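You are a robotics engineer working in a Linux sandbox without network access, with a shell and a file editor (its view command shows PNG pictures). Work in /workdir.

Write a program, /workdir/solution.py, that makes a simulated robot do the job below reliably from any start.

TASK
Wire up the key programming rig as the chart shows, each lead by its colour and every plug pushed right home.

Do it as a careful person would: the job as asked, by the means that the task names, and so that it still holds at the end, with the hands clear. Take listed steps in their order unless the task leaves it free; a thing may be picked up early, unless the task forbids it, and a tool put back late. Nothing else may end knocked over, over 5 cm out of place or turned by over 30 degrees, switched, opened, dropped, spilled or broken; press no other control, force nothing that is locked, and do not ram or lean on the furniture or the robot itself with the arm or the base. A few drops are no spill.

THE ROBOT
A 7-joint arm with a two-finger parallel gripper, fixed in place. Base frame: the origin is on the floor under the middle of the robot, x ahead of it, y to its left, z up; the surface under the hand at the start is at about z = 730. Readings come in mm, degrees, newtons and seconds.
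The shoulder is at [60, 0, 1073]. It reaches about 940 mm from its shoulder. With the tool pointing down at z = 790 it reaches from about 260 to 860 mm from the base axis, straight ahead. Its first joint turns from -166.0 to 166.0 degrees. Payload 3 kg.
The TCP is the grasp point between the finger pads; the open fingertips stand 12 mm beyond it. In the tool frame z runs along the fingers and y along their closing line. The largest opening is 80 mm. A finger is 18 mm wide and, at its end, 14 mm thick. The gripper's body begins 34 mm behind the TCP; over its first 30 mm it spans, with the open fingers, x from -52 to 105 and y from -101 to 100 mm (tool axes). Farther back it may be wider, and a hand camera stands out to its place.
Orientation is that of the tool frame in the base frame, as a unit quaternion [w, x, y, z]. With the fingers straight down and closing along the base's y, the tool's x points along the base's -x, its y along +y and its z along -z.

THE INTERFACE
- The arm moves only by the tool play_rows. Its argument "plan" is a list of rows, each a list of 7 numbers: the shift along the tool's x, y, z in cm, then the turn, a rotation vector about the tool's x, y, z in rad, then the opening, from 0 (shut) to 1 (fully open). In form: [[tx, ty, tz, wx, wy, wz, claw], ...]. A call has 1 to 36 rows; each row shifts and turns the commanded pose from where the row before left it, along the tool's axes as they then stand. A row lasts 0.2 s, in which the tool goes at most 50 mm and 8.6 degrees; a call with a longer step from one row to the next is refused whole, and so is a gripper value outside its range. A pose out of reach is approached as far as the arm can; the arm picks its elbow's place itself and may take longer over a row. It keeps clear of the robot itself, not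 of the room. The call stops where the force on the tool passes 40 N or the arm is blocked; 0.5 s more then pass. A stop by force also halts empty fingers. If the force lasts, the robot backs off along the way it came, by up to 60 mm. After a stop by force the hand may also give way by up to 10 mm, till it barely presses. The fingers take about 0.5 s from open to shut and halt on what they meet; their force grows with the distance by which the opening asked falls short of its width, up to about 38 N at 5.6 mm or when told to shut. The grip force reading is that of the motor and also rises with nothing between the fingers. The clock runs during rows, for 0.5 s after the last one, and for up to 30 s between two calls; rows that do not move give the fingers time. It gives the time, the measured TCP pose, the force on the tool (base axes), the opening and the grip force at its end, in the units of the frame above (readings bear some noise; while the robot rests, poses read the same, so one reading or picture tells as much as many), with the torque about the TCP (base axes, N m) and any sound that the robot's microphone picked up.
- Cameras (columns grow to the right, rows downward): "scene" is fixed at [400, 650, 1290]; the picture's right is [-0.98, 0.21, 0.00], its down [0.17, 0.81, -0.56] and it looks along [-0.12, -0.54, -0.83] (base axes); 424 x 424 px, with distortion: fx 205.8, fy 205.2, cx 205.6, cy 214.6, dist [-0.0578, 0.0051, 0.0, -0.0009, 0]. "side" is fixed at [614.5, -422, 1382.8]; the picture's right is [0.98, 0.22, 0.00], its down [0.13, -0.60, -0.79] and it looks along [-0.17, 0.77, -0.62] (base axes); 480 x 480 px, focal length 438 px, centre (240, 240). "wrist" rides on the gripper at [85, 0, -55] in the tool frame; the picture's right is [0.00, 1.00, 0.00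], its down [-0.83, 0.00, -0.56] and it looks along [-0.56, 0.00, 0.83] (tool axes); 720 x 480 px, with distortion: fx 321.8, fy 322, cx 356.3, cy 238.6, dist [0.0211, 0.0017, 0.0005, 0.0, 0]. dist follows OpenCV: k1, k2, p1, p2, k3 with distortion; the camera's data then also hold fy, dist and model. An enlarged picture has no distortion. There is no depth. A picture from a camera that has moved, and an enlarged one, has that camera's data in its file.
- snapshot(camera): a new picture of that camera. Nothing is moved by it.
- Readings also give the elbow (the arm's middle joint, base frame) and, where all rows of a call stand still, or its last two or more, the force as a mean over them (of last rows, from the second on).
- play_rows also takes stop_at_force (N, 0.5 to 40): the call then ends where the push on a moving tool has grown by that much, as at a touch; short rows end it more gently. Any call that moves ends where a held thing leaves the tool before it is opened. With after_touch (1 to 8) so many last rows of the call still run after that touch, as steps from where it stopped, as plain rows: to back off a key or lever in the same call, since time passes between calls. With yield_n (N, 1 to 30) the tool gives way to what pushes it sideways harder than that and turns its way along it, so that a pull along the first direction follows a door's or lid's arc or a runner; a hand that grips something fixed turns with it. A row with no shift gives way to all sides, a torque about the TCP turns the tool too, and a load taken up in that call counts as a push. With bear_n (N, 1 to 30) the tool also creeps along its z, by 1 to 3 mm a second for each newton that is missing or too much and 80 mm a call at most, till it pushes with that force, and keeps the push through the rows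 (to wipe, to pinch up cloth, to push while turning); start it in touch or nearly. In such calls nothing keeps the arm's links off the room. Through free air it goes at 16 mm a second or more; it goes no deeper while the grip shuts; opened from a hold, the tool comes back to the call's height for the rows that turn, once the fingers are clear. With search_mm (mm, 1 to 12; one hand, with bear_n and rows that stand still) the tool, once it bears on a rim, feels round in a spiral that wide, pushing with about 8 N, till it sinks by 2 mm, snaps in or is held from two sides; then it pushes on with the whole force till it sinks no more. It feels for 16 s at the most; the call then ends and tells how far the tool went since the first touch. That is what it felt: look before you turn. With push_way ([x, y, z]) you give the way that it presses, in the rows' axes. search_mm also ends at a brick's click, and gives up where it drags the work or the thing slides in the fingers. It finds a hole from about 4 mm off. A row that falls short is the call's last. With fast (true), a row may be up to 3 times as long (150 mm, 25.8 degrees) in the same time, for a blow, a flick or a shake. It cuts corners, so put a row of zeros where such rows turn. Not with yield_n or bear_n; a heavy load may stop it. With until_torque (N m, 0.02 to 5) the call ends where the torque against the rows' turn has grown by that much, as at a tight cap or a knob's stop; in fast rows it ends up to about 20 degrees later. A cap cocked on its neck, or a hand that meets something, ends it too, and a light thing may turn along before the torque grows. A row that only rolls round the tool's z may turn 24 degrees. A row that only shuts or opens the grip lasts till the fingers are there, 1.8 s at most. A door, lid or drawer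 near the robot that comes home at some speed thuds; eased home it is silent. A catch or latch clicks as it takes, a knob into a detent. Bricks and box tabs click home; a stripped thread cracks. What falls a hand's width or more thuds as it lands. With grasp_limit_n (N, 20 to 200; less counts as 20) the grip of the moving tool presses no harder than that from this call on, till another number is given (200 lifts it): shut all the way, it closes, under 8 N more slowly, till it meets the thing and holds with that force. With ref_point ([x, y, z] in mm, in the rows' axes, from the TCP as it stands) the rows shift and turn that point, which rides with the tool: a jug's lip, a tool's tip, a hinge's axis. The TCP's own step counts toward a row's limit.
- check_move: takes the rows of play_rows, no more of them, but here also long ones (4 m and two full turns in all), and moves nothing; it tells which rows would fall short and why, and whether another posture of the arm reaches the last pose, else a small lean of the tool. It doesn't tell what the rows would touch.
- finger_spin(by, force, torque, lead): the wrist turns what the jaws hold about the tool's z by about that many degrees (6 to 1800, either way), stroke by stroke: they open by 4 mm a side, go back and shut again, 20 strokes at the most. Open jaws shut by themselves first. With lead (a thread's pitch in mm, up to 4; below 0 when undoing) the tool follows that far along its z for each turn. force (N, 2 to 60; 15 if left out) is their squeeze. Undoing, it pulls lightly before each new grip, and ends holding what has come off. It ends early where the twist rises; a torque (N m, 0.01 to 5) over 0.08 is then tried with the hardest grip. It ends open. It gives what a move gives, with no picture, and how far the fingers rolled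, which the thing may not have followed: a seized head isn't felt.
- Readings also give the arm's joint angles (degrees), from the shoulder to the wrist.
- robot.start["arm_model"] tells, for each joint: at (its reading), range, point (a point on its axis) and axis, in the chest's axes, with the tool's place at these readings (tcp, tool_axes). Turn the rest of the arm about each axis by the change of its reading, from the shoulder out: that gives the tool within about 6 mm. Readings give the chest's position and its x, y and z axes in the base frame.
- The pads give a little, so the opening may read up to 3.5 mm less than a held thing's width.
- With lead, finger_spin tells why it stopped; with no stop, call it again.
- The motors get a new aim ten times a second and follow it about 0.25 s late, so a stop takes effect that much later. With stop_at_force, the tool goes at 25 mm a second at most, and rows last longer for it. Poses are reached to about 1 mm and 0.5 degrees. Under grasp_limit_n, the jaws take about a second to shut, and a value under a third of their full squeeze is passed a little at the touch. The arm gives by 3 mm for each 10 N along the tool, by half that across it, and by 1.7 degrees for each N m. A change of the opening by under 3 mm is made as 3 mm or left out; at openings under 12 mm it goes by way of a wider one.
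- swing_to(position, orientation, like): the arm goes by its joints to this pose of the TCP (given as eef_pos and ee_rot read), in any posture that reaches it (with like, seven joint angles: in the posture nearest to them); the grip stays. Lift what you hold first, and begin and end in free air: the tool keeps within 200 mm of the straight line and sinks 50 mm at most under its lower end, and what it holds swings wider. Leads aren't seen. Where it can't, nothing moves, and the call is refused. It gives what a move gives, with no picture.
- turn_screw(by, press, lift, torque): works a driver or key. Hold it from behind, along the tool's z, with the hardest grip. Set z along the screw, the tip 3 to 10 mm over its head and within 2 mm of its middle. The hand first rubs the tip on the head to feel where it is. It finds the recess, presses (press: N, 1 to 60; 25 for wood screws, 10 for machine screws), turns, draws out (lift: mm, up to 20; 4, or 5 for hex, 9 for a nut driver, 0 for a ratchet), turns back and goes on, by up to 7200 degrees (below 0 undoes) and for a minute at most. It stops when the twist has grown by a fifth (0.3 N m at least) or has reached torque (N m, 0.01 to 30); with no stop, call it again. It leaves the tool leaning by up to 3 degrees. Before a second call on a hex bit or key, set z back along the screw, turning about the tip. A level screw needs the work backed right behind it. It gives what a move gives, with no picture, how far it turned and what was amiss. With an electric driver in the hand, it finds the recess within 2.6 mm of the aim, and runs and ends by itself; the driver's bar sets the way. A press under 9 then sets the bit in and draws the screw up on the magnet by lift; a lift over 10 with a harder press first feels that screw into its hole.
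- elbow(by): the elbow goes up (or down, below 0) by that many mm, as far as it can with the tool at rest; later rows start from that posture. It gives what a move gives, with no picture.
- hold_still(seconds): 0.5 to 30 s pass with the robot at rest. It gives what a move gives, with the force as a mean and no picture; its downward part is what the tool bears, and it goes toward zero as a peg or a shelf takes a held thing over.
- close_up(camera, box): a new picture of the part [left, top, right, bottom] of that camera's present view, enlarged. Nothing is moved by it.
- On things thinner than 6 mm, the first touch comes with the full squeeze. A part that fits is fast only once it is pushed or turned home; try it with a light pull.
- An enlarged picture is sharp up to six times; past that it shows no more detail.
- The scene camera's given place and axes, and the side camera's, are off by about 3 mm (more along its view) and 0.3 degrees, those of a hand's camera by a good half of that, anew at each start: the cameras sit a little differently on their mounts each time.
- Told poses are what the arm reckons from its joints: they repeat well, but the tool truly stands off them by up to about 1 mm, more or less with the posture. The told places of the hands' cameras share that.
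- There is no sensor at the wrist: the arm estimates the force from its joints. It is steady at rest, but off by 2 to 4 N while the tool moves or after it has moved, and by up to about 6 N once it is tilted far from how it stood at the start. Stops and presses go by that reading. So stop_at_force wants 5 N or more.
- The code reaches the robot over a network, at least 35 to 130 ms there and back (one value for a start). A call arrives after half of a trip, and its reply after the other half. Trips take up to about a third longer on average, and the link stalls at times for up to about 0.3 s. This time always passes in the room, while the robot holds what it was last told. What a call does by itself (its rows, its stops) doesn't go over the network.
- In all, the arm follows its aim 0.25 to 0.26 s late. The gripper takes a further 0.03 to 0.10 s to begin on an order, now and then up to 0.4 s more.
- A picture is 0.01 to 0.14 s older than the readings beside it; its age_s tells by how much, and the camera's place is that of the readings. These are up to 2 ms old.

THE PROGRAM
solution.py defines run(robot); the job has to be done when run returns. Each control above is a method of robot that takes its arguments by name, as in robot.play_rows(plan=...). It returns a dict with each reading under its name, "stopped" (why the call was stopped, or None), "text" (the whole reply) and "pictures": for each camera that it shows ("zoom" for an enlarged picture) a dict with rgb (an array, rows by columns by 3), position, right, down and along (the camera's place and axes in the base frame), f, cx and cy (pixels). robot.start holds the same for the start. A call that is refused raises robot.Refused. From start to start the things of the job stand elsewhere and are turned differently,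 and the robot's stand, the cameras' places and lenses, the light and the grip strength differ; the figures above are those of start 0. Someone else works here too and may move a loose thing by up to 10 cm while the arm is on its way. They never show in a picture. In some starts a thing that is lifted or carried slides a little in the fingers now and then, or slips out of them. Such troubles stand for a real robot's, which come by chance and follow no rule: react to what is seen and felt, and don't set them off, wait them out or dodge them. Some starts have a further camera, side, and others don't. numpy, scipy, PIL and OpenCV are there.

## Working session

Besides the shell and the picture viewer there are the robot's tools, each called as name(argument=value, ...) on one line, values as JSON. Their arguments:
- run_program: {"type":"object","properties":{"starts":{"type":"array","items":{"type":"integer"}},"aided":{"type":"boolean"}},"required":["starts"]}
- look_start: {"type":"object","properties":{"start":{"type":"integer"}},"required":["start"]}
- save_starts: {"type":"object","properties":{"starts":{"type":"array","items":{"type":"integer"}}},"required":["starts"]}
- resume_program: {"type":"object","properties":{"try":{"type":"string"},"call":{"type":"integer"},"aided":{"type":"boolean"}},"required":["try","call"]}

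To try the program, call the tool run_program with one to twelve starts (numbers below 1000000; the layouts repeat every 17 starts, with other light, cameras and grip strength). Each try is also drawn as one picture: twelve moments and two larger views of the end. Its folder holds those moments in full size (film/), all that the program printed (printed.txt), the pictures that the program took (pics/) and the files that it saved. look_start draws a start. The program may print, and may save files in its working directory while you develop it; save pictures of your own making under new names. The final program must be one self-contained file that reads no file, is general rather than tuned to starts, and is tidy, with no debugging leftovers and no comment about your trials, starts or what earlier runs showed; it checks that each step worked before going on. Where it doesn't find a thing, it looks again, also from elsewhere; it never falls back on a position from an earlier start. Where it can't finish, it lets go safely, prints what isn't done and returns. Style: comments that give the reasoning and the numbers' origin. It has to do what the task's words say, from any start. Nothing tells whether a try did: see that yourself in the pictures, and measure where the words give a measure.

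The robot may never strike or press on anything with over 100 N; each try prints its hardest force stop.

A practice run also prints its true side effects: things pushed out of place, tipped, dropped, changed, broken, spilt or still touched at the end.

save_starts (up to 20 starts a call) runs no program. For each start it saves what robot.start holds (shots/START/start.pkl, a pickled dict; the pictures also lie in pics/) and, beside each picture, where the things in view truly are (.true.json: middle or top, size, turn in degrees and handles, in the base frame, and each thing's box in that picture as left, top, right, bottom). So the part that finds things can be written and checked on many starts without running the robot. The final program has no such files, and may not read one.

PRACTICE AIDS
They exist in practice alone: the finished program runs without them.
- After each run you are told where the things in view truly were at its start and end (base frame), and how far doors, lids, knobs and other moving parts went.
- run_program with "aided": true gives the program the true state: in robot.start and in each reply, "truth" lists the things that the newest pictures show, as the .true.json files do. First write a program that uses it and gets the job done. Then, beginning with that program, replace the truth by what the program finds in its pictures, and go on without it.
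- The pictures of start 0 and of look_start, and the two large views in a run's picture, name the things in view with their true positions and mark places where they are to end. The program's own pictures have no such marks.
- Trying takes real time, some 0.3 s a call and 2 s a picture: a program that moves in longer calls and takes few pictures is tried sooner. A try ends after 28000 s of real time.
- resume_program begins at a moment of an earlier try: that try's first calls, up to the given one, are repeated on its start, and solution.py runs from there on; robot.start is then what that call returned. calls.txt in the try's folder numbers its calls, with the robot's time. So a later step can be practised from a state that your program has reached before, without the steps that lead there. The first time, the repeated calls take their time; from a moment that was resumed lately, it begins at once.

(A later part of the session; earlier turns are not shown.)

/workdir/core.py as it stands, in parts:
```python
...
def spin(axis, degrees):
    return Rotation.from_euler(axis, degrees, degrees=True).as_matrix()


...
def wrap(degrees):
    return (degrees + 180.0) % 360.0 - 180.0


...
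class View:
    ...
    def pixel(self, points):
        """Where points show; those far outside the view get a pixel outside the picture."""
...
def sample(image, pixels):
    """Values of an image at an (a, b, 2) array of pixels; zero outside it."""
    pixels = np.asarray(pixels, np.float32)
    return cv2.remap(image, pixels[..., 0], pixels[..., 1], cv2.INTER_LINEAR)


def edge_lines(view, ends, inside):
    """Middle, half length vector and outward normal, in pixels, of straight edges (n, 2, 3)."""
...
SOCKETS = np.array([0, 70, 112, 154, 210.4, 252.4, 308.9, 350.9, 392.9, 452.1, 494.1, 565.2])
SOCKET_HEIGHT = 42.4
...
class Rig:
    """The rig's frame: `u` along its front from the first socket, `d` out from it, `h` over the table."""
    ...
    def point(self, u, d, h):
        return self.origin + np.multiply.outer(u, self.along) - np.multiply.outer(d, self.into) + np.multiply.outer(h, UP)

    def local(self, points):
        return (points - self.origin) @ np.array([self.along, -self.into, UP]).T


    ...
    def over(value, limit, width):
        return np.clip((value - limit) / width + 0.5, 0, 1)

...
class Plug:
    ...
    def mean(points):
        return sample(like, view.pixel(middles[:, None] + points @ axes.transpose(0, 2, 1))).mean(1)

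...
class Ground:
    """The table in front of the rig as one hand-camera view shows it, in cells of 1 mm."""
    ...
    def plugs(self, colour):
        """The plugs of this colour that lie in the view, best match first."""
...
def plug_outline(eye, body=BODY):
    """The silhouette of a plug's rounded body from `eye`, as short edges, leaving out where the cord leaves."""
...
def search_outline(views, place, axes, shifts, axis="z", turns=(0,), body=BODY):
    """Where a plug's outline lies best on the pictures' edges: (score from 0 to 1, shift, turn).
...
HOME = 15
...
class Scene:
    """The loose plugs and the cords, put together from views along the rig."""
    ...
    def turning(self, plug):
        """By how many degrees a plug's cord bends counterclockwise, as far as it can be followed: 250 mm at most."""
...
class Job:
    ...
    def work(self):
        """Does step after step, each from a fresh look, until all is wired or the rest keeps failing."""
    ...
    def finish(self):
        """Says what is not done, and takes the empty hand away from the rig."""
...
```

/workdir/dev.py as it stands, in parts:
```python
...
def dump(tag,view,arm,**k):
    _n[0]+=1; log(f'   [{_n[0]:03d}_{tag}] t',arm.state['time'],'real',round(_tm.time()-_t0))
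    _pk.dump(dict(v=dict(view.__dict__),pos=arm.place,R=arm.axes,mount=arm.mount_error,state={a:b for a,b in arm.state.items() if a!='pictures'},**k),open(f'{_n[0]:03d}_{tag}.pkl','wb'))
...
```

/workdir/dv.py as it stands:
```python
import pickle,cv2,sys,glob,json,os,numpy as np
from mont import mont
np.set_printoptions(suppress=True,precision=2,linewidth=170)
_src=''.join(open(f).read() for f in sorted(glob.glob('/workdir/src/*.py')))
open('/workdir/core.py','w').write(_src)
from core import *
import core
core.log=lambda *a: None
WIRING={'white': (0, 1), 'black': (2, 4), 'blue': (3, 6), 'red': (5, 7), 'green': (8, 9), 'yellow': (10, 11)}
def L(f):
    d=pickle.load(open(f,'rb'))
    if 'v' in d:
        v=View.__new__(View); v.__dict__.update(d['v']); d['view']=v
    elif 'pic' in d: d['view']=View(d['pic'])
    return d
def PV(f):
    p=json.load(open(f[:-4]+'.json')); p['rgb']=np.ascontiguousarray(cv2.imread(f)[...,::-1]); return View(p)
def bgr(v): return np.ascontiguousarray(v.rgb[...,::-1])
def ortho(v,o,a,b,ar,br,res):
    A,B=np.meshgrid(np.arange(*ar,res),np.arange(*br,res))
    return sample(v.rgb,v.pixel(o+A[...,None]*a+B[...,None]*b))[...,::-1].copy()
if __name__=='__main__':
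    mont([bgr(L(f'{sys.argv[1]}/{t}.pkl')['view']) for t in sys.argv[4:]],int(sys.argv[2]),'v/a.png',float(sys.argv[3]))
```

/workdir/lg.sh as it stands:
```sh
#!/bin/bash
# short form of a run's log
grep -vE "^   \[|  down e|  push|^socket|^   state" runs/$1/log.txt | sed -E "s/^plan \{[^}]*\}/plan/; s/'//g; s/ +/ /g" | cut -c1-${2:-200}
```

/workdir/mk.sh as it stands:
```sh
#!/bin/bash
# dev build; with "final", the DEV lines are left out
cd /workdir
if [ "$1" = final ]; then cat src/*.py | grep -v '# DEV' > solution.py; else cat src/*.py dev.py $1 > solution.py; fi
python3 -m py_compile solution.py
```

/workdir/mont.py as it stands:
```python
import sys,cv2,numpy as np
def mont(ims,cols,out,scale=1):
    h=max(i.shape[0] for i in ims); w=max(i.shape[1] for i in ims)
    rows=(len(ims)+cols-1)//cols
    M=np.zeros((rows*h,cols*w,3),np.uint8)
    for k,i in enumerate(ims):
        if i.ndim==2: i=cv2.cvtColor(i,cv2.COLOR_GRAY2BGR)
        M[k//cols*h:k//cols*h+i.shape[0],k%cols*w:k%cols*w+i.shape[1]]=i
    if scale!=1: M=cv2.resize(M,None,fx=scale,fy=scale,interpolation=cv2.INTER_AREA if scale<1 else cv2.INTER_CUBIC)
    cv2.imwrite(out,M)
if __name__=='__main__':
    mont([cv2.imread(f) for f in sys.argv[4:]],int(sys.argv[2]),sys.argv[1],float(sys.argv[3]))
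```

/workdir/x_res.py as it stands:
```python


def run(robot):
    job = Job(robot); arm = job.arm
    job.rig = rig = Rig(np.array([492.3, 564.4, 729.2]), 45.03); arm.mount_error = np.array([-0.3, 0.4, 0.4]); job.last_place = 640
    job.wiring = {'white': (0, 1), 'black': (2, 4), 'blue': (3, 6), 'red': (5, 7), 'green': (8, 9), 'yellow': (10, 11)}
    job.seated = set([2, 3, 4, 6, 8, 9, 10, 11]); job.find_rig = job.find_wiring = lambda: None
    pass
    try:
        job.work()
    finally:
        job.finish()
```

View /workdir/v/a.png

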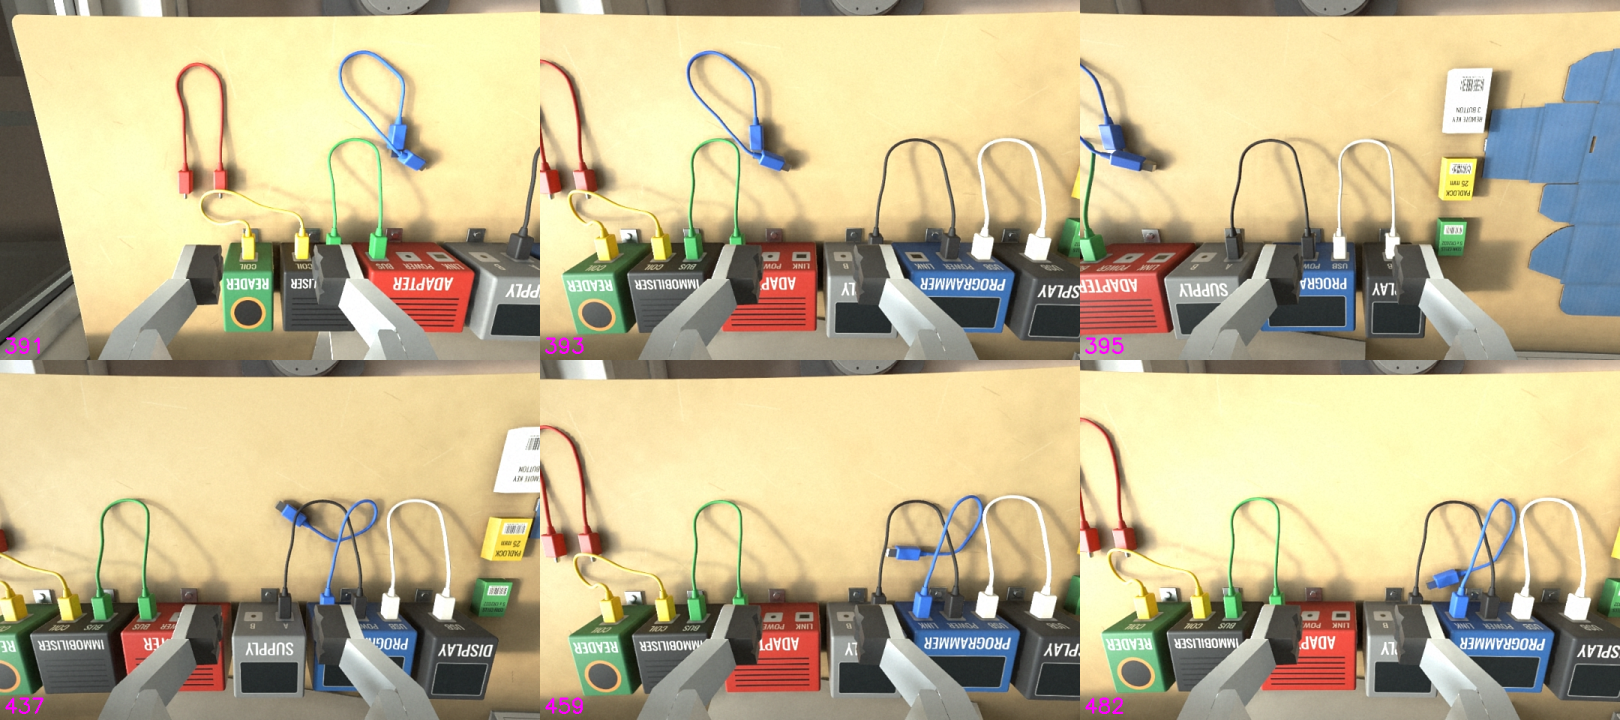

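```bash
cd /workdir && cp -r src src_v1 && ./mk.sh && md5sum solution.py
```

```text
ddd8cd4e914fe6fd447876edf77a39a5  solution.py
```

run_program(starts=[120], aided=true)

```text
start 120: the program ran to its end; ended at 703 s after 444 calls; force stops 0; side effects: none; picture: runs/032_start120/film.png
truly, at the start (base frame, mm): green lead middle [261.0, 394.0, 734.0]; green plug middle [331.0, 472.0, 737.0], turned -56.0 degrees; green plug middle [360.0, 429.0, 737.0], turned -56.0 degrees; black lead middle [321.0, 298.0, 734.0]; black plug middle [374.0, 376.0, 737.0], turned -50.0 degrees; black plug middle [407.0, 337.0, 737.0], turned -50.0 degrees; white lead middle [387.0, 206.0, 734.0]; white plug middle [437.0, 287.0, 737.0], turned -48.0 degrees; white plug middle [472.0, 248.0, 737.0], turned -48.0 degrees; yellow lead middle [515.0, 212.0, 734.0]; yellow plug middle [529.0, 297.0, 737.0], turned -76.0 degrees; yellow plug middle [541.0, 246.0, 737.0], turned -76.0 degrees; blue lead middle [528.0, 158.0, 734.0]; blue plug middle [604.0, 218.0, 738.0], turned -66.0 degrees; blue plug middle [625.0, 171.0, 737.0], turned -66.0 degrees; red lead middle [625.0, -39.0, 734.0]
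truly, at the end (base frame, mm): green lead middle [612.0, 160.0, 752.0]; green plug middle [660.0, 249.0, 772.0], turned -45.0 degrees; green plug middle [702.0, 207.0, 772.0], turned -45.0 degrees; black lead middle [428.0, 344.0, 754.0]; black plug middle [454.0, 441.0, 772.0], turned -45.0 degrees; black plug middle [524.0, 371.0, 772.0], turned -45.0 degrees; white lead middle [338.0, 434.0, 752.0]; white plug middle [375.0, 520.0, 772.0], turned -45.0 degrees; white plug middle [424.0, 470.0, 772.0], turned -45.0 degrees; yellow lead middle [751.0, 80.0, 753.0]; yellow plug middle [726.0, 172.0, 772.0], turned -45.0 degrees; yellow plug middle [776.0, 122.0, 772.0], turned -45.0 degrees; blue lead middle [480.0, 299.0, 758.0]; blue plug middle [485.0, 412.0, 772.0], turned -45.0 degrees; blue plug middle [595.0, 303.0, 772.0], turned -45.0 degrees; red lead middle [527.0, 245.0, 754.0]
```

```bash
cd /workdir && cp final_v1.py solution.py && cat runs/032_start120/printed.txt && ./lg.sh 032_start120 170 | grep -vE "swing|^held|resync|  seated" | head -80
```

```text
guess [380. 520. 730.] 45 0.64
rig [386.2 530.2 729.6] 44.91 True [ 1.9 -0.3 -3. ] last 715
chart [[whi whi bla blu bla red blu red gre gre yel yel, 43], [, 0]]
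plan 58.8 [[red, 630.0], [yellow, None], [blue, 330.0], [green, None], [white, None], [black, None], [blue, None], [red, None]]
ends red first 1 goal 655.0 landing None
pick red [553.6 137.7 7.6] 24.09 0.91 cost 1.6 twist 0.0 open 27.2 pitch 10
pick red [513.4 154.6 7.6] 52.09 0.98 cost 2.1 twist 0.0 open 27.2 pitch 10
plan 29.96 [[yellow, None], [blue, 330.0], [green, None], [white, None], [black, None], [blue, None], [red, None]]
ends yellow first 1 goal 565.2 landing 503.2
 by outline 0.8 [-0.1 -1.6 0. ] -2
pick yellow [309.7 93.3 7.6] -31.91 0.8 cost 2.23 twist 0.0 open 27.2 pitch 10
 by outline 0.76 [-0.4 -1.4 0. ] 2
pick yellow [532.4 133.6 7.6] 30.09 0.76 cost 2.06 twist 0.0 open 27.2 pitch 10
plan 30.06 [[blue, 330.0], [green, None], [white, None], [black, None], [blue, None], [red, None]]
ends blue first 0 goal 305.0 landing None
pick blue [414.9 113.6 7.6] -53.91 0.51 cost 4.6 twist -30.0 open 40.25 pitch 10
pick blue [298.1 73.3 7.6] 5.09 0.87 cost 2.45 twist 10.0 open 30.64 pitch 10
plan 3.0 [[green, None], [white, None], [black, None], [blue, None], [red, None]]
ends green first 0 goal 392.9 landing 454.9
pick green [ 0.3 88.7 7.6] -11.91 1.0 cost 0.7 twist 0.0 open 27.2 pitch 10
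pick green [491.3 188.8 7.6] -94.91 1.0 cost 0.26 twist 0.0 open 27.2 pitch 10
plan 2.0 [[white, None], [black, None], [blue, None], [red, None]]
ends white first 1 goal 70.0 landing 8.0
pick white [241.9 138.5 7.6] 8.09 0.85 cost 5.85 twist 30.0 open 40.25 pitch 10
pick white [-34. 116.3 7.6] 57.09 1.0 cost 1.14 twist 0.0 open 27.2 pitch 10
plan 0.0 [[black, None], [blue, None], [red, None]]
ends black first 1 goal 210.4 landing None
pick black [151.3 123.7 7.6] -7.91 1.0 cost 0.87 twist 0.0 open 27.2 pitch 10
pick black [107.4 101.4 7.6] 53.09 1.0 cost 1.21 twist -10.0 open 30.64 pitch 10
plan 0.0 [[blue, None], [red, None]]
ends blue first 0 goal 154.0 landing None
pick blue [321.7 103.5 7.6] -21.91 0.77 cost 5.24 twist -30.0 open 40.25 pitch 10
pick blue [282.7 91.3 7.6] -47.91 1.0 cost 10.69 twist 30.0 open 40.25 pitch 10
plan 0 [[red, None]]
ends red first 1 goal 350.9 landing 260.9
pick red [650.8 95.3 7.6] -3.91 1.0 cost 1.12 twist 0.0 open 27.2 pitch 10
pick red [240.4 192.4 7.6] 90.09 1.0 cost 0.12 twist 0.0 open 27.2 pitch 10
 seated 0 out 0.5 score 0.89 colour 1.0
 seated 1 out 0.5 score 0.89 colour 1.0
 seated 2 out -1.5 score 0.63 colour 1.0
 seated 3 out 0.25 score 0.82 colour 1.0
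 seated 4 out 0.25 score 0.71 colour 1.0
 seated 5 out 0.0 score 0.83 colour 1.0
 seated 6 out 0.0 score 0.83 colour 1.0
 seated 7 out 0.0 score 0.83 colour 1.0
 seated 8 out -0.25 score 0.8 colour 1.0
 seated 9 out 0.0 score 0.82 colour 1.0
 seated 10 out 0.25 score 0.87 colour 0.73
 seated 11 out 0.25 score 0.83 colour 0.73
 free True e [-0.4 -0.7 -0.7] F [-0.7, 0.4, -2.5] o 60.0 0.1 j [28, 23, -22, 104, 20, 47, -49] []
END [0, 1, 2, 3, 4, 5, 6, 7, 8, 9, 10, 11] {white: 0, blue: 0, black: 0, red: 0, yellow: 0, green: 0} []
```

```bash
cd /workdir && tail -22 runs/031_start120/calls.txt | tr '\n' ';'; cat > res2.py <<'E'
# res2.py SEATED CODE : resume build for start 120 (rig from run 032)
import sys,os
open('x_res.py','w').write(f'''

def run(robot):
    if "wrist" not in robot.start.get("pictures", {{}}):
        robot.start["pictures"] = robot.snapshot(camera="wrist")["pictures"]
    job = Job(robot); arm = job.arm
    job.rig = rig = Rig(np.array([386.2, 530.2, 729.6]), 44.91); arm.mount_error = np.array([1.9, -0.3, -3.0]); job.last_place = 715
    job.wiring = {{'white': (0, 1), 'black': (2, 4), 'blue': (3, 6), 'red': (5, 7), 'green': (8, 9), 'yellow': (10, 11)}}
    job.seated = set({sys.argv[1]}); job.find_rig = job.find_wiring = lambda: None
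    {sys.argv[2] if len(sys.argv)>2 else "pass"}
    try:
        job.work()
    finally:
        job.finish()
''')
os.system('./mk.sh x_res.py')
E
python3 res2.py "range(12)" "job.inspect(); job.press_again('black',2,0); job.press_again('blue',3,0); job.press_again('black',4,0)"
```

```text
634 1056.5 s play_rows;635 1057.7 s play_rows;636 1058.8 s play_rows;637 1060.0 s play_rows;638 1061.0 s play_rows;639 1062.1 s play_rows;640 1064.1 s play_rows;641 1064.1 s close_up;642 1065.5 s play_rows;643 1065.5 s close_up;644 1066.8 s play_rows;645 1066.8 s close_up;646 1068.2 s play_rows;647 1068.2 s close_up;648 1069.5 s play_rows;649 1069.6 s close_up;650 1071.0 s play_rows;651 1071.0 s close_up;652 1072.0 s play_rows;653 1072.7 s play_rows;654 1073.7 s play_rows;655 1078.5 s play_rows;
```

resume_program(try="031_start120", call=651, aided=true)

```text
start 120: the program ran to its end; ended at 1135 s after 58 calls; force stops 0; side effects: none; picture: runs/033_start120/film.png
truly, at the start (base frame, mm): green lead middle [261.0, 394.0, 734.0]; green plug middle [331.0, 472.0, 737.0], turned -56.0 degrees; green plug middle [360.0, 429.0, 737.0], turned -56.0 degrees; black lead middle [321.0, 298.0, 734.0]; black plug middle [374.0, 376.0, 737.0], turned -50.0 degrees; black plug middle [407.0, 337.0, 737.0], turned -50.0 degrees; white lead middle [387.0, 206.0, 734.0]; white plug middle [437.0, 287.0, 737.0], turned -48.0 degrees; white plug middle [472.0, 248.0, 737.0], turned -48.0 degrees; yellow lead middle [515.0, 212.0, 734.0]; yellow plug middle [529.0, 297.0, 737.0], turned -76.0 degrees; yellow plug middle [541.0, 246.0, 737.0], turned -76.0 degrees; blue lead middle [528.0, 158.0, 734.0]; blue plug middle [604.0, 218.0, 738.0], turned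 -66.0 degrees; blue plug middle [625.0, 171.0, 737.0], turned -66.0 degrees; red lead middle [625.0, -39.0, 734.0]
truly, at the end (base frame, mm): green lead middle [612.0, 159.0, 752.0]; green plug middle [660.0, 249.0, 772.0], turned -45.0 degrees; green plug middle [702.0, 208.0, 772.0], turned -45.0 degrees; black lead middle [451.0, 343.0, 777.0]; black plug middle [454.0, 441.0, 772.0], turned -45.0 degrees; black plug middle [524.0, 371.0, 772.0], turned -45.0 degrees; white lead middle [337.0, 434.0, 751.0]; white plug middle [375.0, 520.0, 772.0], turned -45.0 degrees; white plug middle [424.0, 470.0, 771.0], turned -45.0 degrees; yellow lead middle [752.0, 80.0, 753.0]; yellow plug middle [726.0, 172.0, 772.0], turned -45.0 degrees; yellow plug middle [776.0, 122.0, 772.0], turned -45.0 degrees; blue lead middle [494.0, 305.0, 760.0]; blue plug middle [595.0, 303.0, 772.0], turned -45.0 degrees; blue plug middle [485.0, 412.0, 772.0], turned -45.0 degrees; red lead middle [527.0, 246.0, 752.0]
```

```bash
cd /workdir && cp final_v1.py solution.py; cut -c1-170 runs/033_start120/log.txt | grep -v "^   \[" | head -70; ls runs/033_start120/*.pkl; python3 - <<'E'
import sys; sys.argv=['x']
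from dv import *
fs=sorted(glob.glob('runs/033_start120/*_end.pkl'))
mont([bgr(L(fs[k])['view']) for k in (1,7)],2,'v/a.png',1.0)
E
```

```text
  seated 0 out 0.5 score 0.89 colour 1.0
  seated 1 out 0.75 score 0.89 colour 1.0
  seated 2 out -1.0 score 0.6 colour 1.0
  seated 3 out 2.25 score 0.83 colour 1.0
  seated 4 out 1.0 score 0.67 colour 1.0
  seated 5 out 0.5 score 0.82 colour 1.0
  seated 6 out 0.0 score 0.84 colour 1.0
  seated 7 out -0.0 score 0.83 colour 1.0
  seated 8 out 0.5 score 0.79 colour 1.0
  seated 9 out 0.25 score 0.81 colour 1.0
  seated 10 out 0.5 score 0.87 colour 0.77
  seated 11 out 0.5 score 0.82 colour 0.74
   down e [-1.2 -0.6 -0.1] F [0.5, 2.4, 0.0] o 26.7 0.1 j [47, 33, 1, 125, -6, 12, 8] []
  push 19.0 depth 12.19 F 18.24 side [-1.   2.2]  None
  push 22.27 depth 12.26 F 27.36 side [1.1 5. ]  None
  push 23.47 depth 12.33 F 30.55 side [1.  6.1]  None
   down e [-0.5 -0.4 -0.3] F [0.1, 0.5, -0.4] o 26.1 0.0 j [41, 33, 2, 125, -5, 12, 2] []
  push 22.0 depth 14.98 F 15.77 side [-1.   6.6]  None
  push 25.95 depth 15.05 F 28.57 side [-1.2 12.1]  None
  push 27.15 depth 15.05 F 30.62 side [-1.2 10.8]  None
   down e [-0.  -0.5  0.2] F [2.2, 1.0, 1.8] o 26.1 0.1 j [36, 33, 3, 124, -1, 13, -6] []
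  push 19.0 depth 10.57 F 21.0 side [-2.2  4.7]  None
  push 21.5 depth 10.64 F 30.41 side [-2.6  7.2]  None
  seated 0 out 0.5 score 0.89 colour 1.0
  seated 1 out 0.75 score 0.9 colour 1.0
  seated 2 out -1.25 score 0.65 colour 1.0
  seated 3 out 0.75 score 0.83 colour 1.0
  seated 4 out 0.25 score 0.7 colour 1.0
  seated 5 out 0.25 score 0.82 colour 1.0
  seated 6 out 0.0 score 0.84 colour 1.0
  seated 7 out 0.0 score 0.83 colour 1.0
  seated 8 out 0.25 score 0.79 colour 1.0
  seated 9 out 0.25 score 0.81 colour 1.0
  seated 10 out 0.25 score 0.87 colour 0.76
  seated 11 out 0.0 score 0.82 colour 0.73
   free True e [-0.7 -0.2 -0.1] F [0.0, 1.4, -0.9] o 60.0 0.0 j [10, 22, -2, 105, 9, 45, -42] []
END [0, 1, 2, 3, 4, 5, 6, 7, 8, 9, 10, 11] {'white': 0, 'blue': 0, 'black': 0, 'red': 0, 'yellow': 0, 'green': 0} []
runs/033_start120/001_end.pkl
runs/033_start120/002_end.pkl
runs/033_start120/003_end.pkl
runs/033_start120/004_end.pkl
runs/033_start120/005_end.pkl
runs/033_start120/006_end.pkl
runs/033_start120/007_end.pkl
runs/033_start120/008_end.pkl
runs/033_start120/009_end.pkl
runs/033_start120/010_end.pkl
runs/033_start120/011_end.pkl
runs/033_start120/012_end.pkl
```

View /workdir/v/a.png

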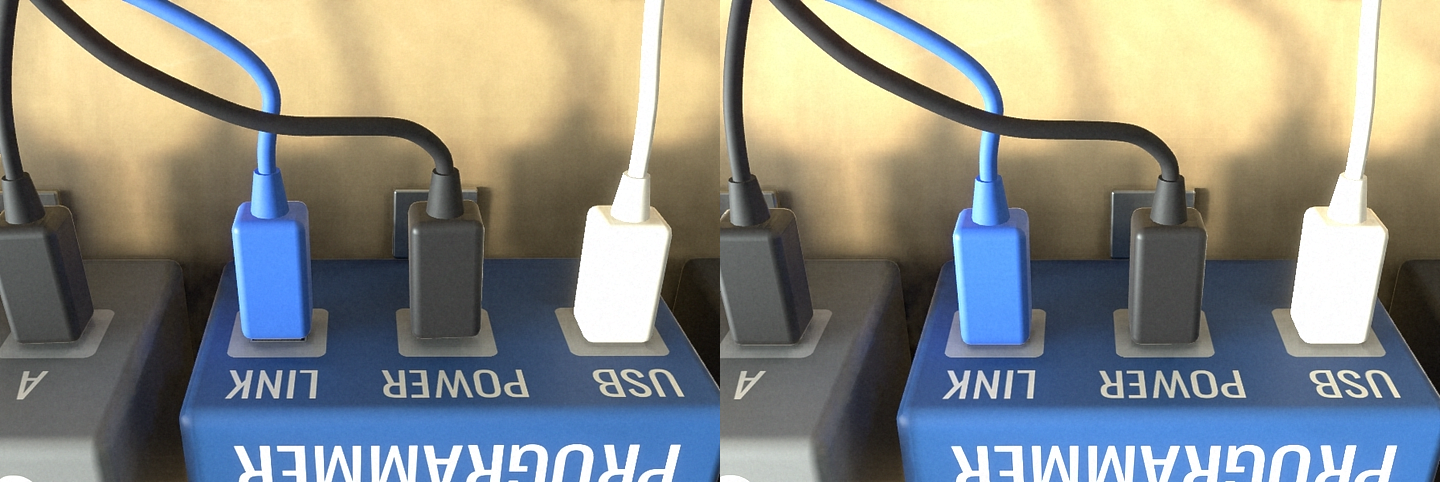

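```bash
cd /workdir && ls -d runs/02[4-9]* | tr '\n' ' '; python3 - <<'E'
import glob,re,collections
st=collections.defaultdict(lambda:[0,0,[]])
for f in sorted(glob.glob('runs/02[5-9]*/log.txt')+glob.glob('runs/032*/log.txt')):
    cur=None
    for l in open(f):
        if l.startswith('plan'):
            m=re.search(r"\[\['(\w+)', (\S+?)\]",l); aside=m[2]!='None'; cur=None
        m=re.match(r'ends (\w+) first (\d) goal (\S+) landing (\S+)',l)
        if m:
            cur=(m[1] if not aside else 'aside','drag' if m[4]=='None' else 'lift'); st[cur][0]+=1
        if l.startswith('TROUBLE') and cur:
            st[cur][1]+=1; st[cur][2].append(f.split('/')[1][:12].replace('_start','_')+':'+l[8:].strip()[:42]); cur=None
for k in sorted(st): print(k,st[k][:2],*st[k][2],sep='\n    ' if 0 else ' | ')
E
```

```text
runs/024_start1 runs/025_start1 runs/025_start11 runs/025_start12 runs/025_start2 runs/025_start4 runs/025_start5 runs/025_start8 runs/025_start9 runs/026_start13 runs/026_start14 runs/026_start15 runs/026_start16 runs/026_start17 runs/026_start20 runs/026_start23 runs/026_start24 runs/026_start27 runs/026_start9 runs/027_start20 runs/028_start20 runs/028_start28 runs/028_start30 runs/028_start34 runs/028_start35 runs/028_start37 runs/028_start40 runs/028_start41 runs/028_start44 runs/028_start54 runs/029_start30 runs/029_start35 runs/029_start40 runs/029_start41 runs/029_start53 runs/029_start55 runs/029_start56 runs/029_start59 runs/029_start60 runs/029_start63 runs/029_start65 runs/029_start66 ('aside', 'drag') | [65, 1] | 029_65:the blue plug had to be pulled into the op
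('aside', 'lift') | [27, 12] | 025_9:the yellow plug is no longer where it was | 025_9:the yellow plug is no longer where it was | 025_9:the yellow plug is no longer where it was | 025_9:the yellow plug is no longer where it was | 025_9:the yellow plug is no longer where it was | 025_9:the yellow plug is no longer where it was | 025_9:the yellow plug is no longer where it was | 025_9:the yellow plug is no longer where it was | 025_9:the yellow plug is no longer where it was | 025_9:the yellow plug is no longer where it was | 025_9:the yellow plug is no longer where it was | 025_9:the yellow plug is no longer where it was
('black', 'drag') | [41, 4] | 025_9:there is no room for the fingers at the bl | 026_9:the black plug had to be pulled into the o | 028_35:there is no room for the fingers at the bl | 029_60:the black plug had to be pulled into the o
('blue', 'drag') | [30, 3] | 025_1:the blue plug had to be turned over | 025_4:the blue plug sits too far askew in the fi | 028_44:the blue lead slipped out of the fingers
('blue', 'lift') | [11, 1] | 028_30:the blue plug sits too far askew in the fi
('green', 'lift') | [43, 3] | 026_17:the fingers did not get hold of the green  | 026_17:the green plug had to be pulled into the o | 026_17:the way with the green lead is blocked
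('red', 'lift') | [47, 11] | 025_11:the fingers did not get hold of the red pl | 026_13:the fingers did not get hold of the red pl | 026_20:the way with the red lead is blocked | 026_20:the way with the red lead is blocked | 026_20:the way with the red lead is blocked | 026_20:the way with the red lead is blocked | 026_20:the way with the red lead is blocked | 026_23:the fingers did not get hold of the red pl | 026_24:the fingers did not get hold of the red pl | 028_35:there is no room for the fingers at the bl | 029_60:the red plug had to be pulled into the ope
('white', 'lift') | [48, 6] | 026_20:the way with the white lead is blocked | 026_20:the way with the white lead is blocked | 028_20:the white plug had to be pulled into the o | 028_37:the white plug had to be pulled into the o | 028_54:the white plug had to be pulled into the o | 028_54:the white plug had to be pulled into the o
('yellow', 'drag') | [13, 1] | 028_41:what the fingers found is not the yellow p
('yellow', 'lift') | [27, 2] | 028_35:the yellow plug is no longer where it was | 028_40:the yellow plug is no longer where it was
```

```bash
cd /workdir && cat > t60.py <<'E'
from dv import *
rig=Rig(np.array([386.2, 530.2, 729.6]), 44.91)
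def scene(r,ks): 
    return Scene([Ground(PV(f'runs/{r}/pics/{k}_wrist.png'),rig) for k in ks])
for ks in (('366','368','370'),('391','393','395'),('245','247','250'),('135','137','140')):
    s=scene('031_start120',ks)
    pl=sorted(s.plugs['blue'][:2],key=lambda p:rig.local(p.middle)[0])
    print(ks,[(rig.local(p.middle)[:2].round(),round(wrap(p.yaw-rig.yaw)),round(p.score,2),s.turning(p)) for p in pl])
E
python3 t60.py
cat > t61.py <<'E'
from dv import *
import re,collections
from multiprocessing import Pool
def one(r):
    out=[]; overs=[]
    for l in open(r+'/log.txt'):
        m=re.match(r'\s+\[(\d+_\w+)\]',l)
        if m: overs=(overs+[m[1]]) if m[1].endswith('over') else []
        m=re.match(r'ends (\w+) first (\d) goal (\S+) landing (\S+)',l)
        if m and len(overs)>=3:
            ds=[L(f'{r}/{o}.pkl') for o in overs[-3:]]
            rig=Rig(ds[0]['rig']['origin'],ds[0]['rig']['yaw'])
            s=Scene([Ground(d['view'],rig) for d in ds])
            pl=[p for p in s.plugs[m[1]]][:2]
            pl=sorted(pl,key=lambda p:rig.local(p.middle)[0])
            if len(pl)==2:
                out.append((r,overs[-2],m[1],m[4],[int(s.turning(p)) for p in pl],[round(wrap(p.yaw-rig.yaw)) for p in pl],round(np.linalg.norm(pl[0].middle-pl[1].middle))))
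    return out
if __name__=='__main__':
    rs=[r for r in sorted(glob.glob('runs/02[89]*')+glob.glob('runs/032*')) if glob.glob(r+'/*over.pkl')]
    with Pool(os.cpu_count()) as p: res=sum(p.map(one,rs),[])
    pickle.dump(res,open('t61.pk','wb')); print(len(rs),len(res))
    for x in res:
        if not(x[4][0]>120 and x[4][1]<-120): print(*x)
E
nproc; timeout 550 python3 t61.py
```

```text
('366', '368', '370') [(array([287.,  88.]), 42, np.float32(0.86), np.float64(-260.0)), (array([321.,  96.]), -35, np.float32(0.93), np.float64(230.0))]
('391', '393', '395') [(array([347., 124.]), 69, np.float32(0.85), np.float64(-35.0)), (array([368., 156.]), -2, np.float32(0.92), np.float64(180.0))]
('245', '247', '250') [(array([285.,  88.]), 44, np.float32(0.84), np.float64(-260.0)), (array([320.,  96.]), -36, np.float32(0.91), np.float64(235.0))]
('135', '137', '140') [(array([394.,  83.]), -20, np.float32(0.89), np.float64(-250.0)), (array([427., 107.]), -82, np.float32(0.99), np.float64(240.0))]
2
23 190
runs/028_start20 011_over yellow 556.1 [-20, -15] [16, 18] 52
runs/028_start20 025_over white None [5, 10] [-9, -6] 52
runs/028_start20 033_over black None [-5, -75] [-17, -21] 55
runs/028_start20 080_over white 8.0 [5, -5] [-6, 6] 29
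runs/028_start28 039_over white 8.0 [115, -180] [2, 1] 53
runs/028_start30 011_over yellow 503.2 [5, 5] [-1, -2] 52
runs/028_start34 047_over red 260.9 [0, 0] [-1, 2] 52
runs/028_start35 003_over red None [-25, -25] [26, 27] 52
runs/028_start35 011_over yellow 503.2 [60, 140] [-30, -29] 52
runs/028_start35 031_over blue None [-240, 240] [-2, -59] 31
runs/028_start35 039_over green 454.9 [-5, 5] [-10, -10] 52
runs/028_start35 053_over white 8.0 [0, -15] [2, 15] 27
runs/028_start37 011_over yellow 556.1 [-20, -15] [17, 16] 52
runs/028_start37 025_over white None [5, 10] [-7, -7] 52
runs/028_start37 033_over black None [-10, -75] [-18, -20] 54
runs/028_start37 080_over white 8.0 [10, -10] [-8, 7] 27
runs/028_start41 003_over yellow 717.0 [15, 10] [-11, -10] 52
runs/028_start41 019_over green 454.9 [180, 0] [3, 2] 52
runs/028_start44 025_over blue None [-25, -25] [25, 25] 51
runs/028_start54 011_over yellow 556.1 [0, -175] [14, 12] 54
runs/028_start54 029_over white None [5, 10] [-7, -9] 53
runs/028_start54 037_over black None [-10, -75] [-17, -20] 54
runs/028_start54 065_over green 454.9 [0, 0] [16, 17] 53
runs/028_start54 089_over white 8.0 [5, 0] [-7, 0] 49
runs/029_start30 011_over yellow 503.2 [5, 0] [-2, -1] 52
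runs/029_start35 003_over red None [-25, -25] [25, 26] 52
runs/029_start35 011_over yellow 503.2 [45, 165] [-30, -29] 52
runs/029_start35 027_over blue None [-250, 245] [-22, -92] 43
runs/029_start35 035_over blue None [-245, 250] [67, -1] 67
runs/029_start35 043_over green 390.1 [-5, 0] [-10, -10] 52
runs/029_start35 057_over white 8.0 [5, -5] [-4, 3] 31
runs/029_start35 086_over blue None [175, 0] [18, 16] 85
runs/029_start41 003_over yellow 712.0 [10, 10] [-12, -10] 51
runs/029_start41 019_over green 454.9 [180, 0] [2, 2] 52
runs/029_start53 003_over red None [0, -5] [0, 2] 52
runs/029_start55 025_over black None [-5, -85] [-23, -24] 52
runs/029_start56 011_over blue 372.0 [35, 30] [-35, -32] 52
runs/029_start59 003_over yellow 697.0 [-35, -25] [31, 28] 51
runs/029_start60 085_over red 260.9 [15, 10] [-17, -11] 45
runs/029_start66 003_over yellow 682.0 [180, 15] [-12, -13] 52
runs/029_start66 011_over blue None [10, 10] [-8, -8] 51
runs/032_start120 003_over red None [-25, -30] [25, 27] 51
runs/032_start120 011_over yellow 503.2 [0, 5] [-29, -30] 53
runs/032_start120 029_over blue None [-240, 240] [-1, -61] 34
runs/032_start120 051_over white 8.0 [5, -10] [-5, 7] 32
runs/032_start120 079_over blue None [0, -180] [-20, 7] 31
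```

```bash
cd /workdir && cat > t62.py <<'E'
from dv import *
ims=[]
for k in ('002','008'):
    d=L(f'runs/033_start120/{k}_end.pkl'); v=d['view']; rig=Rig(d['rig']['origin'],d['rig']['yaw']); im=bgr(v)
    im=cv2.resize(im,None,fx=3,fy=3,interpolation=cv2.INTER_CUBIC); im=(255*(im/255.)**0.6).astype(np.uint8)
    for s,c in ((2,'black'),(3,'blue')):
        home,axes=rig.point(SOCKETS[s],HOME,SOCKET_HEIGHT),spin('z',rig.yaw)
        print(k,s,[round(search_outline([v],home,axes,([x],np.arange(-1.5,1.6,.25),[0]),'x',range(-45,91,45))[0],2) for x in np.arange(1.5,-3.6,-.5)])
        e,_=plug_outline((v.o-home)@axes)
        for p in v.pixel(home+e.mean(1)@axes.T): cv2.circle(im,tuple(int(x) for x in p*3+1),2,(0,0,255),-1)
    ims.append(im[450:1150,600:1550])
mont(ims,2,'v/a.png',.85)
E
python3 t62.py
```

```text
002 2 [np.float64(0.58), np.float64(0.6), np.float64(0.57), np.float64(0.57), np.float64(0.55), np.float64(0.52), np.float64(0.51), np.float64(0.56), np.float64(0.59), np.float64(0.53), np.float64(0.45)]
002 3 [np.float64(0.66), np.float64(0.69), np.float64(0.69), np.float64(0.66), np.float64(0.59), np.float64(0.66), np.float64(0.78), np.float64(0.82), np.float64(0.83), np.float64(0.79), np.float64(0.69)]
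008 2 [np.float64(0.64), np.float64(0.64), np.float64(0.63), np.float64(0.61), np.float64(0.63), np.float64(0.64), np.float64(0.59), np.float64(0.45), np.float64(0.44), np.float64(0.45), np.float64(0.48)]
008 3 [np.float64(0.69), np.float64(0.71), np.float64(0.71), np.float64(0.79), np.float64(0.83), np.float64(0.82), np.float64(0.77), np.float64(0.66), np.float64(0.59), np.float64(0.56), np.float64(0.53)]
```

View /workdir/v/a.png

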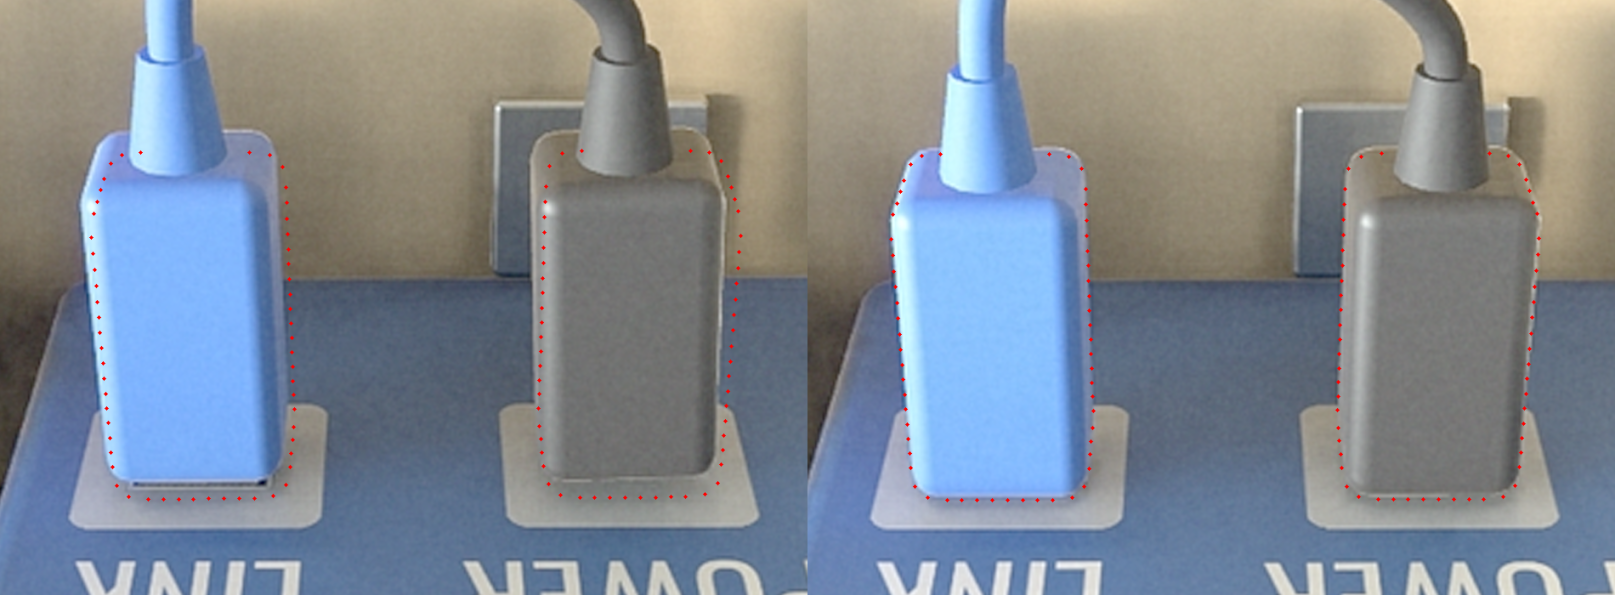

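```bash
cd /workdir && cat > t63.py <<'E'
from dv import *
from multiprocessing import Pool
COL={k:c for c,p in WIRING.items() for k in p}
def search(view,place,axes,shifts,turns,sigma,mode,wgt):
    shifts=np.array(list(product(*shifts)))@axes.T; scores=np.zeros((len(turns),len(shifts)))
    rgb=view.rgb.astype(np.float32)
    if mode=='log': rgb=100*np.log(rgb+10)
    slope=[ndimage.gaussian_filter(rgb,(sigma,sigma,0),order=o) for o in ((0,1,0),(1,0,0))]
    for score,turn in zip(scores,turns):
        turned=axes@spin('x',turn)
        ends,inside=(place+p@turned.T for p in plug_outline((view.o-place)@turned))
        normal=edge_lines(view,ends,inside)[2]; pixels=view.pixel(ends.mean(1)+shifts[:,None])
        step=np.linalg.norm(sum(sample(slope[k],pixels)*normal[:,k,None] for k in (0,1)),axis=2)
        w=1+2*np.abs(normal[:,1])
        if wgt=='back': w=1+6*np.clip(-normal[:,1],0,1)+0*w
        if wgt=='mix': w=1+6*np.clip(-normal[:,1],0,1)+2*np.clip(normal[:,1],0,1)
        score+=(step/(step+4))@w/w.sum()-abs(turn)/1000
    t,s=np.unravel_index(scores.argmax(),scores.shape); return scores.max(),shifts[s]
V=[(2,'lin','all'),(1,'lin','all'),(1,'log','all'),(2,'log','all'),(1,'log','back'),(1,'lin','back'),(1,'lin','mix')]
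def one(f):
    d=L(f); rig=Rig(d['rig']['origin'],d['rig']['yaw']); out=[]
    for s in d['group']:
        home,axes=rig.point(SOCKETS[s],HOME,SOCKET_HEIGHT),spin('z',rig.yaw)
        steps=np.arange(-6,1.6,.25),np.arange(-1.5,1.6,.25),[0]
        out.append((f,s,[(lambda r:(round(float(-r[1]@rig.into),2),round(float(r[0]),2)))(search(d['view'],home,axes,steps,(-45,0,45,90),*v)) for v in V]))
    return out
if __name__=='__main__':
    fs=sorted(glob.glob('runs/02[89]*/*_end.pkl')+glob.glob('runs/03[23]*/*_end.pkl'))
    with Pool(2) as p: res=sum(p.map(one,fs),[])
    pickle.dump(res,open('t63.pk','wb'))
    good=[r for r in res if not ('033' in r[0] and int(os.path.basename(r[0])[:3])<7)]
    for i,v in enumerate(V):
        print(v)
        for name,sel in (('black',lambda s:s in(2,4)),('other',lambda s:s not in(2,4))):
            o=np.array([r[2][i][0] for r in good if sel(r[1])]); sc=np.array([r[2][i][1] for r in good if sel(r[1])])
            print('   ',name,len(o),np.percentile(o,[0,2,10,50,90,98,100]),'score min',sc.min())
        print('    pulled',[(int(r[1]),r[2][i][0]) for r in res if '033' in r[0] and r[1] in (2,3,4)])
E
timeout 570 python3 t63.py
```

```text
(2, 'lin', 'all')
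    black 48 [-1.5  -1.26 -0.5   0.12  0.75  1.52  5.75] score min 0.44
    other 240 [-1.5  -0.75 -0.25  0.25  1.    1.3   1.5 ] score min 0.57
    pulled [(2, -1.0), (3, 2.25), (4, 1.0), (2, -1.25), (3, 0.75), (4, 0.25)]
(1, 'lin', 'all')
    black 48 [-0.5  -0.5  -0.25  0.25  0.75  1.96  5.25] score min 0.47
    other 240 [-1.5  -0.75 -0.25  0.25  1.    1.25  2.  ] score min 0.57
    pulled [(2, 2.25), (3, 2.25), (4, 1.25), (2, 0.75), (3, 0.5), (4, 0.25)]
(1, 'log', 'all')
    black 48 [-0.5  -0.5  -0.25  0.25  0.75  1.96  5.25] score min 0.39
    other 240 [-1.5  -0.75 -0.25  0.25  1.    1.3   2.  ] score min 0.49
    pulled [(2, 2.25), (3, 2.25), (4, 1.25), (2, 0.75), (3, 0.5), (4, 0.25)]
(2, 'log', 'all')
    black 48 [-1.   -0.53 -0.25  0.25  0.75  1.51  5.5 ] score min 0.36
    other 240 [-1.5  -0.75 -0.25  0.25  1.    1.25  1.5 ] score min 0.48
    pulled [(2, 2.5), (3, 2.25), (4, 1.0), (2, 0.75), (3, 0.75), (4, 0.25)]
(1, 'log', 'back')
    black 48 [-1.   -0.53 -0.25  0.12  0.75  1.73  5.25] score min 0.42
    other 240 [-1.5  -0.75 -0.5   0.25  0.75  1.3   2.5 ] score min 0.45
    pulled [(2, 2.25), (3, 2.25), (4, 1.0), (2, 0.75), (3, 0.75), (4, 0.25)]
(1, 'lin', 'back')
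    black 48 [-1.   -0.53 -0.25  0.25  0.75  1.73  5.25] score min 0.51
    other 240 [-1.5  -0.75 -0.25  0.25  1.    1.3   2.5 ] score min 0.51
    pulled [(2, 2.25), (3, 2.5), (4, 1.0), (2, 0.75), (3, 0.75), (4, 0.25)]
(1, 'lin', 'mix')
    black 48 [-1.   -0.53 -0.25  0.25  0.75  1.73  5.25] score min 0.51
    other 240 [-1.5  -0.75 -0.25  0.25  0.75  1.25  2.  ] score min 0.54
    pulled [(2, 2.25), (3, 2.25), (4, 1.25), (2, 0.75), (3, 0.75), (4, 0.25)]
```

```bash
cd /workdir && python3 - <<'E'
import pickle,numpy as np,collections,os
res=pickle.load(open('t63.pk','rb'))
runs=collections.defaultdict(list)
for f,s,r in res: runs[f.split('/')[1]].append((s,r[1]))
for k,v in runs.items():
    for i in range(0,len(v),12):
        o=np.array([x[1][0] for x in v[i:i+12]]); print(k[:12].ljust(12),'med %.2f'%np.median(o),' '.join('%5.2f'%x for x in o-np.median(o)), 'min score',min(x[1][1] for x in v[i:i+12]))
E
```

```text
028_start20  med -0.25 -0.25 -0.50 -0.25 -0.25  0.00  0.00  0.00  0.25  1.00  0.75  1.00  2.25 min score 0.72
028_start28  med 0.62  0.12  0.12 -0.38 -0.62  0.12 -0.12 -0.38 -0.38 -0.12  0.12  0.38  0.38 min score 0.72
028_start30  med 0.00  1.00  1.00 -0.25 -0.00  0.50  0.25  0.00  0.00 -0.25 -0.25 -0.50 -0.50 min score 0.78
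028_start34  med 0.25 -0.75 -1.00 -0.75 -1.25 -0.25 -0.50  0.25  1.00  0.25  0.25  1.00  0.75 min score 0.76
028_start35  med 0.00  0.00  0.00  5.25 -0.25  0.00  0.00  0.00  0.00  0.25  0.25  0.50  0.50 min score 0.47
028_start37  med 0.00 -0.50 -0.50 -0.25 -0.00 -0.25 -0.25  0.00  0.00  0.50  0.75  0.25  0.50 min score 0.71
028_start40  med 0.50 -1.00 -1.25 -0.50 -1.00  0.00 -0.25  0.00  0.00  0.25  0.25  0.50  0.50 min score 0.79
028_start41  med 0.75  0.25  0.25 -0.50  0.00  1.00  0.75 -0.25 -0.25  0.00  0.00 -0.50 -0.75 min score 0.68
028_start44  med 0.00  0.00  0.00  0.00  0.00 -0.25 -0.25  0.00  0.00  0.00  0.00  0.00  0.00 min score 0.76
028_start54  med 0.50  0.25  0.25  0.00  0.25  0.00 -0.25  0.00  0.00 -0.25 -0.25  0.25  0.25 min score 0.73
029_start30  med 0.00  0.00  0.25 -0.00 -0.00  0.25 -0.00 -0.25 -0.25 -0.25 -0.25  0.00 -0.25 min score 0.78
029_start35  med 0.12 -0.12 -0.12 -0.12 -0.12  0.12 -0.12  0.38  0.38  0.12  0.38  0.12 -0.12 min score 0.8
029_start40  med 0.38 -0.38 -0.62 -0.12 -0.62 -0.12 -0.12  0.12  0.12  0.62  0.62  1.12  1.12 min score 0.79
029_start41  med 0.62  0.62  0.62 -0.62  0.12  0.12 -0.12 -0.38 -0.12 -0.12 -0.12  0.12  0.12 min score 0.69
029_start53  med 0.25  0.50  0.50  0.50  0.00  0.50  0.25 -0.25  0.00 -0.25 -0.25  0.00 -0.25 min score 0.74
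029_start55  med 0.38  0.38  0.12  0.12  0.38  0.38  0.12 -0.12 -0.12 -0.38 -0.12 -0.88 -0.88 min score 0.77
029_start56  med 0.38  0.38  0.38 -0.38 -0.38  0.38  0.12  0.38  0.38 -0.38 -0.12 -0.88 -1.12 min score 0.57
029_start59  med 0.38 -0.62 -0.62 -0.12 -0.38 -0.12 -0.38  0.38  0.12  0.38  0.12  0.62  0.38 min score 0.75
029_start60  med 0.50  0.75  0.75  0.50  0.00  0.25  0.25 -0.25  0.00 -0.25  0.00 -0.50 -0.25 min score 0.74
029_start63  med 0.12  0.38  0.38  0.12  0.12  0.12  0.12 -0.12 -0.62 -0.62 -0.62 -1.62 -1.62 min score 0.72
029_start65  med 0.75 -0.25 -0.50 -0.50 -0.25  0.00 -0.25  0.00  0.00  0.25  0.00  0.25  0.25 min score 0.79
029_start66  med 0.12 -0.12 -0.12  0.12 -0.12 -0.12 -0.38  0.12  0.12  0.12 -0.12  0.12  0.12 min score 0.74
032_start120 med 0.12  0.12  0.38  0.38  0.12  0.12 -0.12 -0.38 -0.12 -0.38 -0.12  0.12 -0.12 min score 0.76
033_start120 med 0.50 -0.25  0.25  1.75  1.75  0.75  0.00 -0.50 -0.50 -0.25 -0.25  0.00  0.00 min score 0.7
033_start120 med 0.25  0.25  0.50  0.50  0.25  0.00 -0.25 -0.25 -0.25  0.00  0.00 -0.25 -0.25 min score 0.78
```

```bash
cd /workdir && sed -i "s/^V=.*/V=[(1,'lin','all'),(1.25,'lin','all'),(1.5,'lin','all')]/" t63.py && timeout 400 python3 t63.py && python3 - <<'E'
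import pickle,numpy as np,collections,os
from scipy.stats import theilslopes, siegelslopes
S=np.array([0, 70, 112, 154, 210.4, 252.4, 308.9, 350.9, 392.9, 452.1, 494.1, 565.2])
res=pickle.load(open('t63.pk','rb'))
for j in range(3):
  for fn in (siegelslopes,):
    runs=collections.defaultdict(list); top=[]
    for f,s,r in res: runs[f.split('/')[1]].append((s,r[j]))
    for k,v in runs.items():
        for i in range(0,len(v),12):
            o=np.array([x[1][0] for x in v[i:i+12]]); a,b=fn(o,S)[:2]; e=o-a*S-b
            top+=[(round(float(x),2),k[:12],n) for n,x in enumerate(e)]
    print(j,fn.__name__,sorted(top)[::-1][:9])
E
```

```text
(1, 'lin', 'all')
    black 48 [-0.5  -0.5  -0.25  0.25  0.75  1.96  5.25] score min 0.47
    other 240 [-1.5  -0.75 -0.25  0.25  1.    1.25  2.  ] score min 0.57
    pulled [(2, 2.25), (3, 2.25), (4, 1.25), (2, 0.75), (3, 0.5), (4, 0.25)]
(1.25, 'lin', 'all')
    black 48 [-0.75 -0.52 -0.25  0.25  0.75  1.74  5.5 ] score min 0.46
    other 240 [-1.5  -0.75 -0.25  0.25  1.    1.25  2.  ] score min 0.57
    pulled [(2, 2.5), (3, 2.25), (4, 1.25), (2, 0.75), (3, 0.75), (4, 0.25)]
(1.5, 'lin', 'all')
    black 48 [-1.   -0.53 -0.25  0.25  0.75  1.74  5.5 ] score min 0.45
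    other 240 [-1.5  -0.75 -0.25  0.25  1.    1.25  1.5 ] score min 0.58
    pulled [(2, 2.5), (3, 2.25), (4, 1.25), (2, 1.0), (3, 0.75), (4, 0.25)]
0 siegelslopes [(5.25, '028_start35', 2), (1.62, '033_start120', 3), (1.59, '033_start120', 2), (1.16, '028_start20', 11), (1.05, '028_start41', 4), (0.87, '028_start41', 5), (0.85, '028_start34', 7), (0.66, '033_start120', 4), (0.62, '029_start41', 1)]
1 siegelslopes [(5.5, '028_start35', 2), (1.84, '033_start120', 2), (1.62, '033_start120', 3), (1.16, '028_start20', 11), (0.91, '028_start34', 7), (0.77, '028_start41', 5), (0.72, '028_start41', 4), (0.66, '033_start120', 4), (0.66, '029_start56', 7)]
2 siegelslopes [(5.5, '028_start35', 2), (1.72, '033_start120', 2), (1.52, '033_start120', 3), (0.82, '028_start34', 7), (0.75, '029_start65', 10), (0.7, '028_start41', 5), (0.67, '029_start56', 7), (0.65, '028_start41', 4), (0.62, '029_start41', 1)]
```

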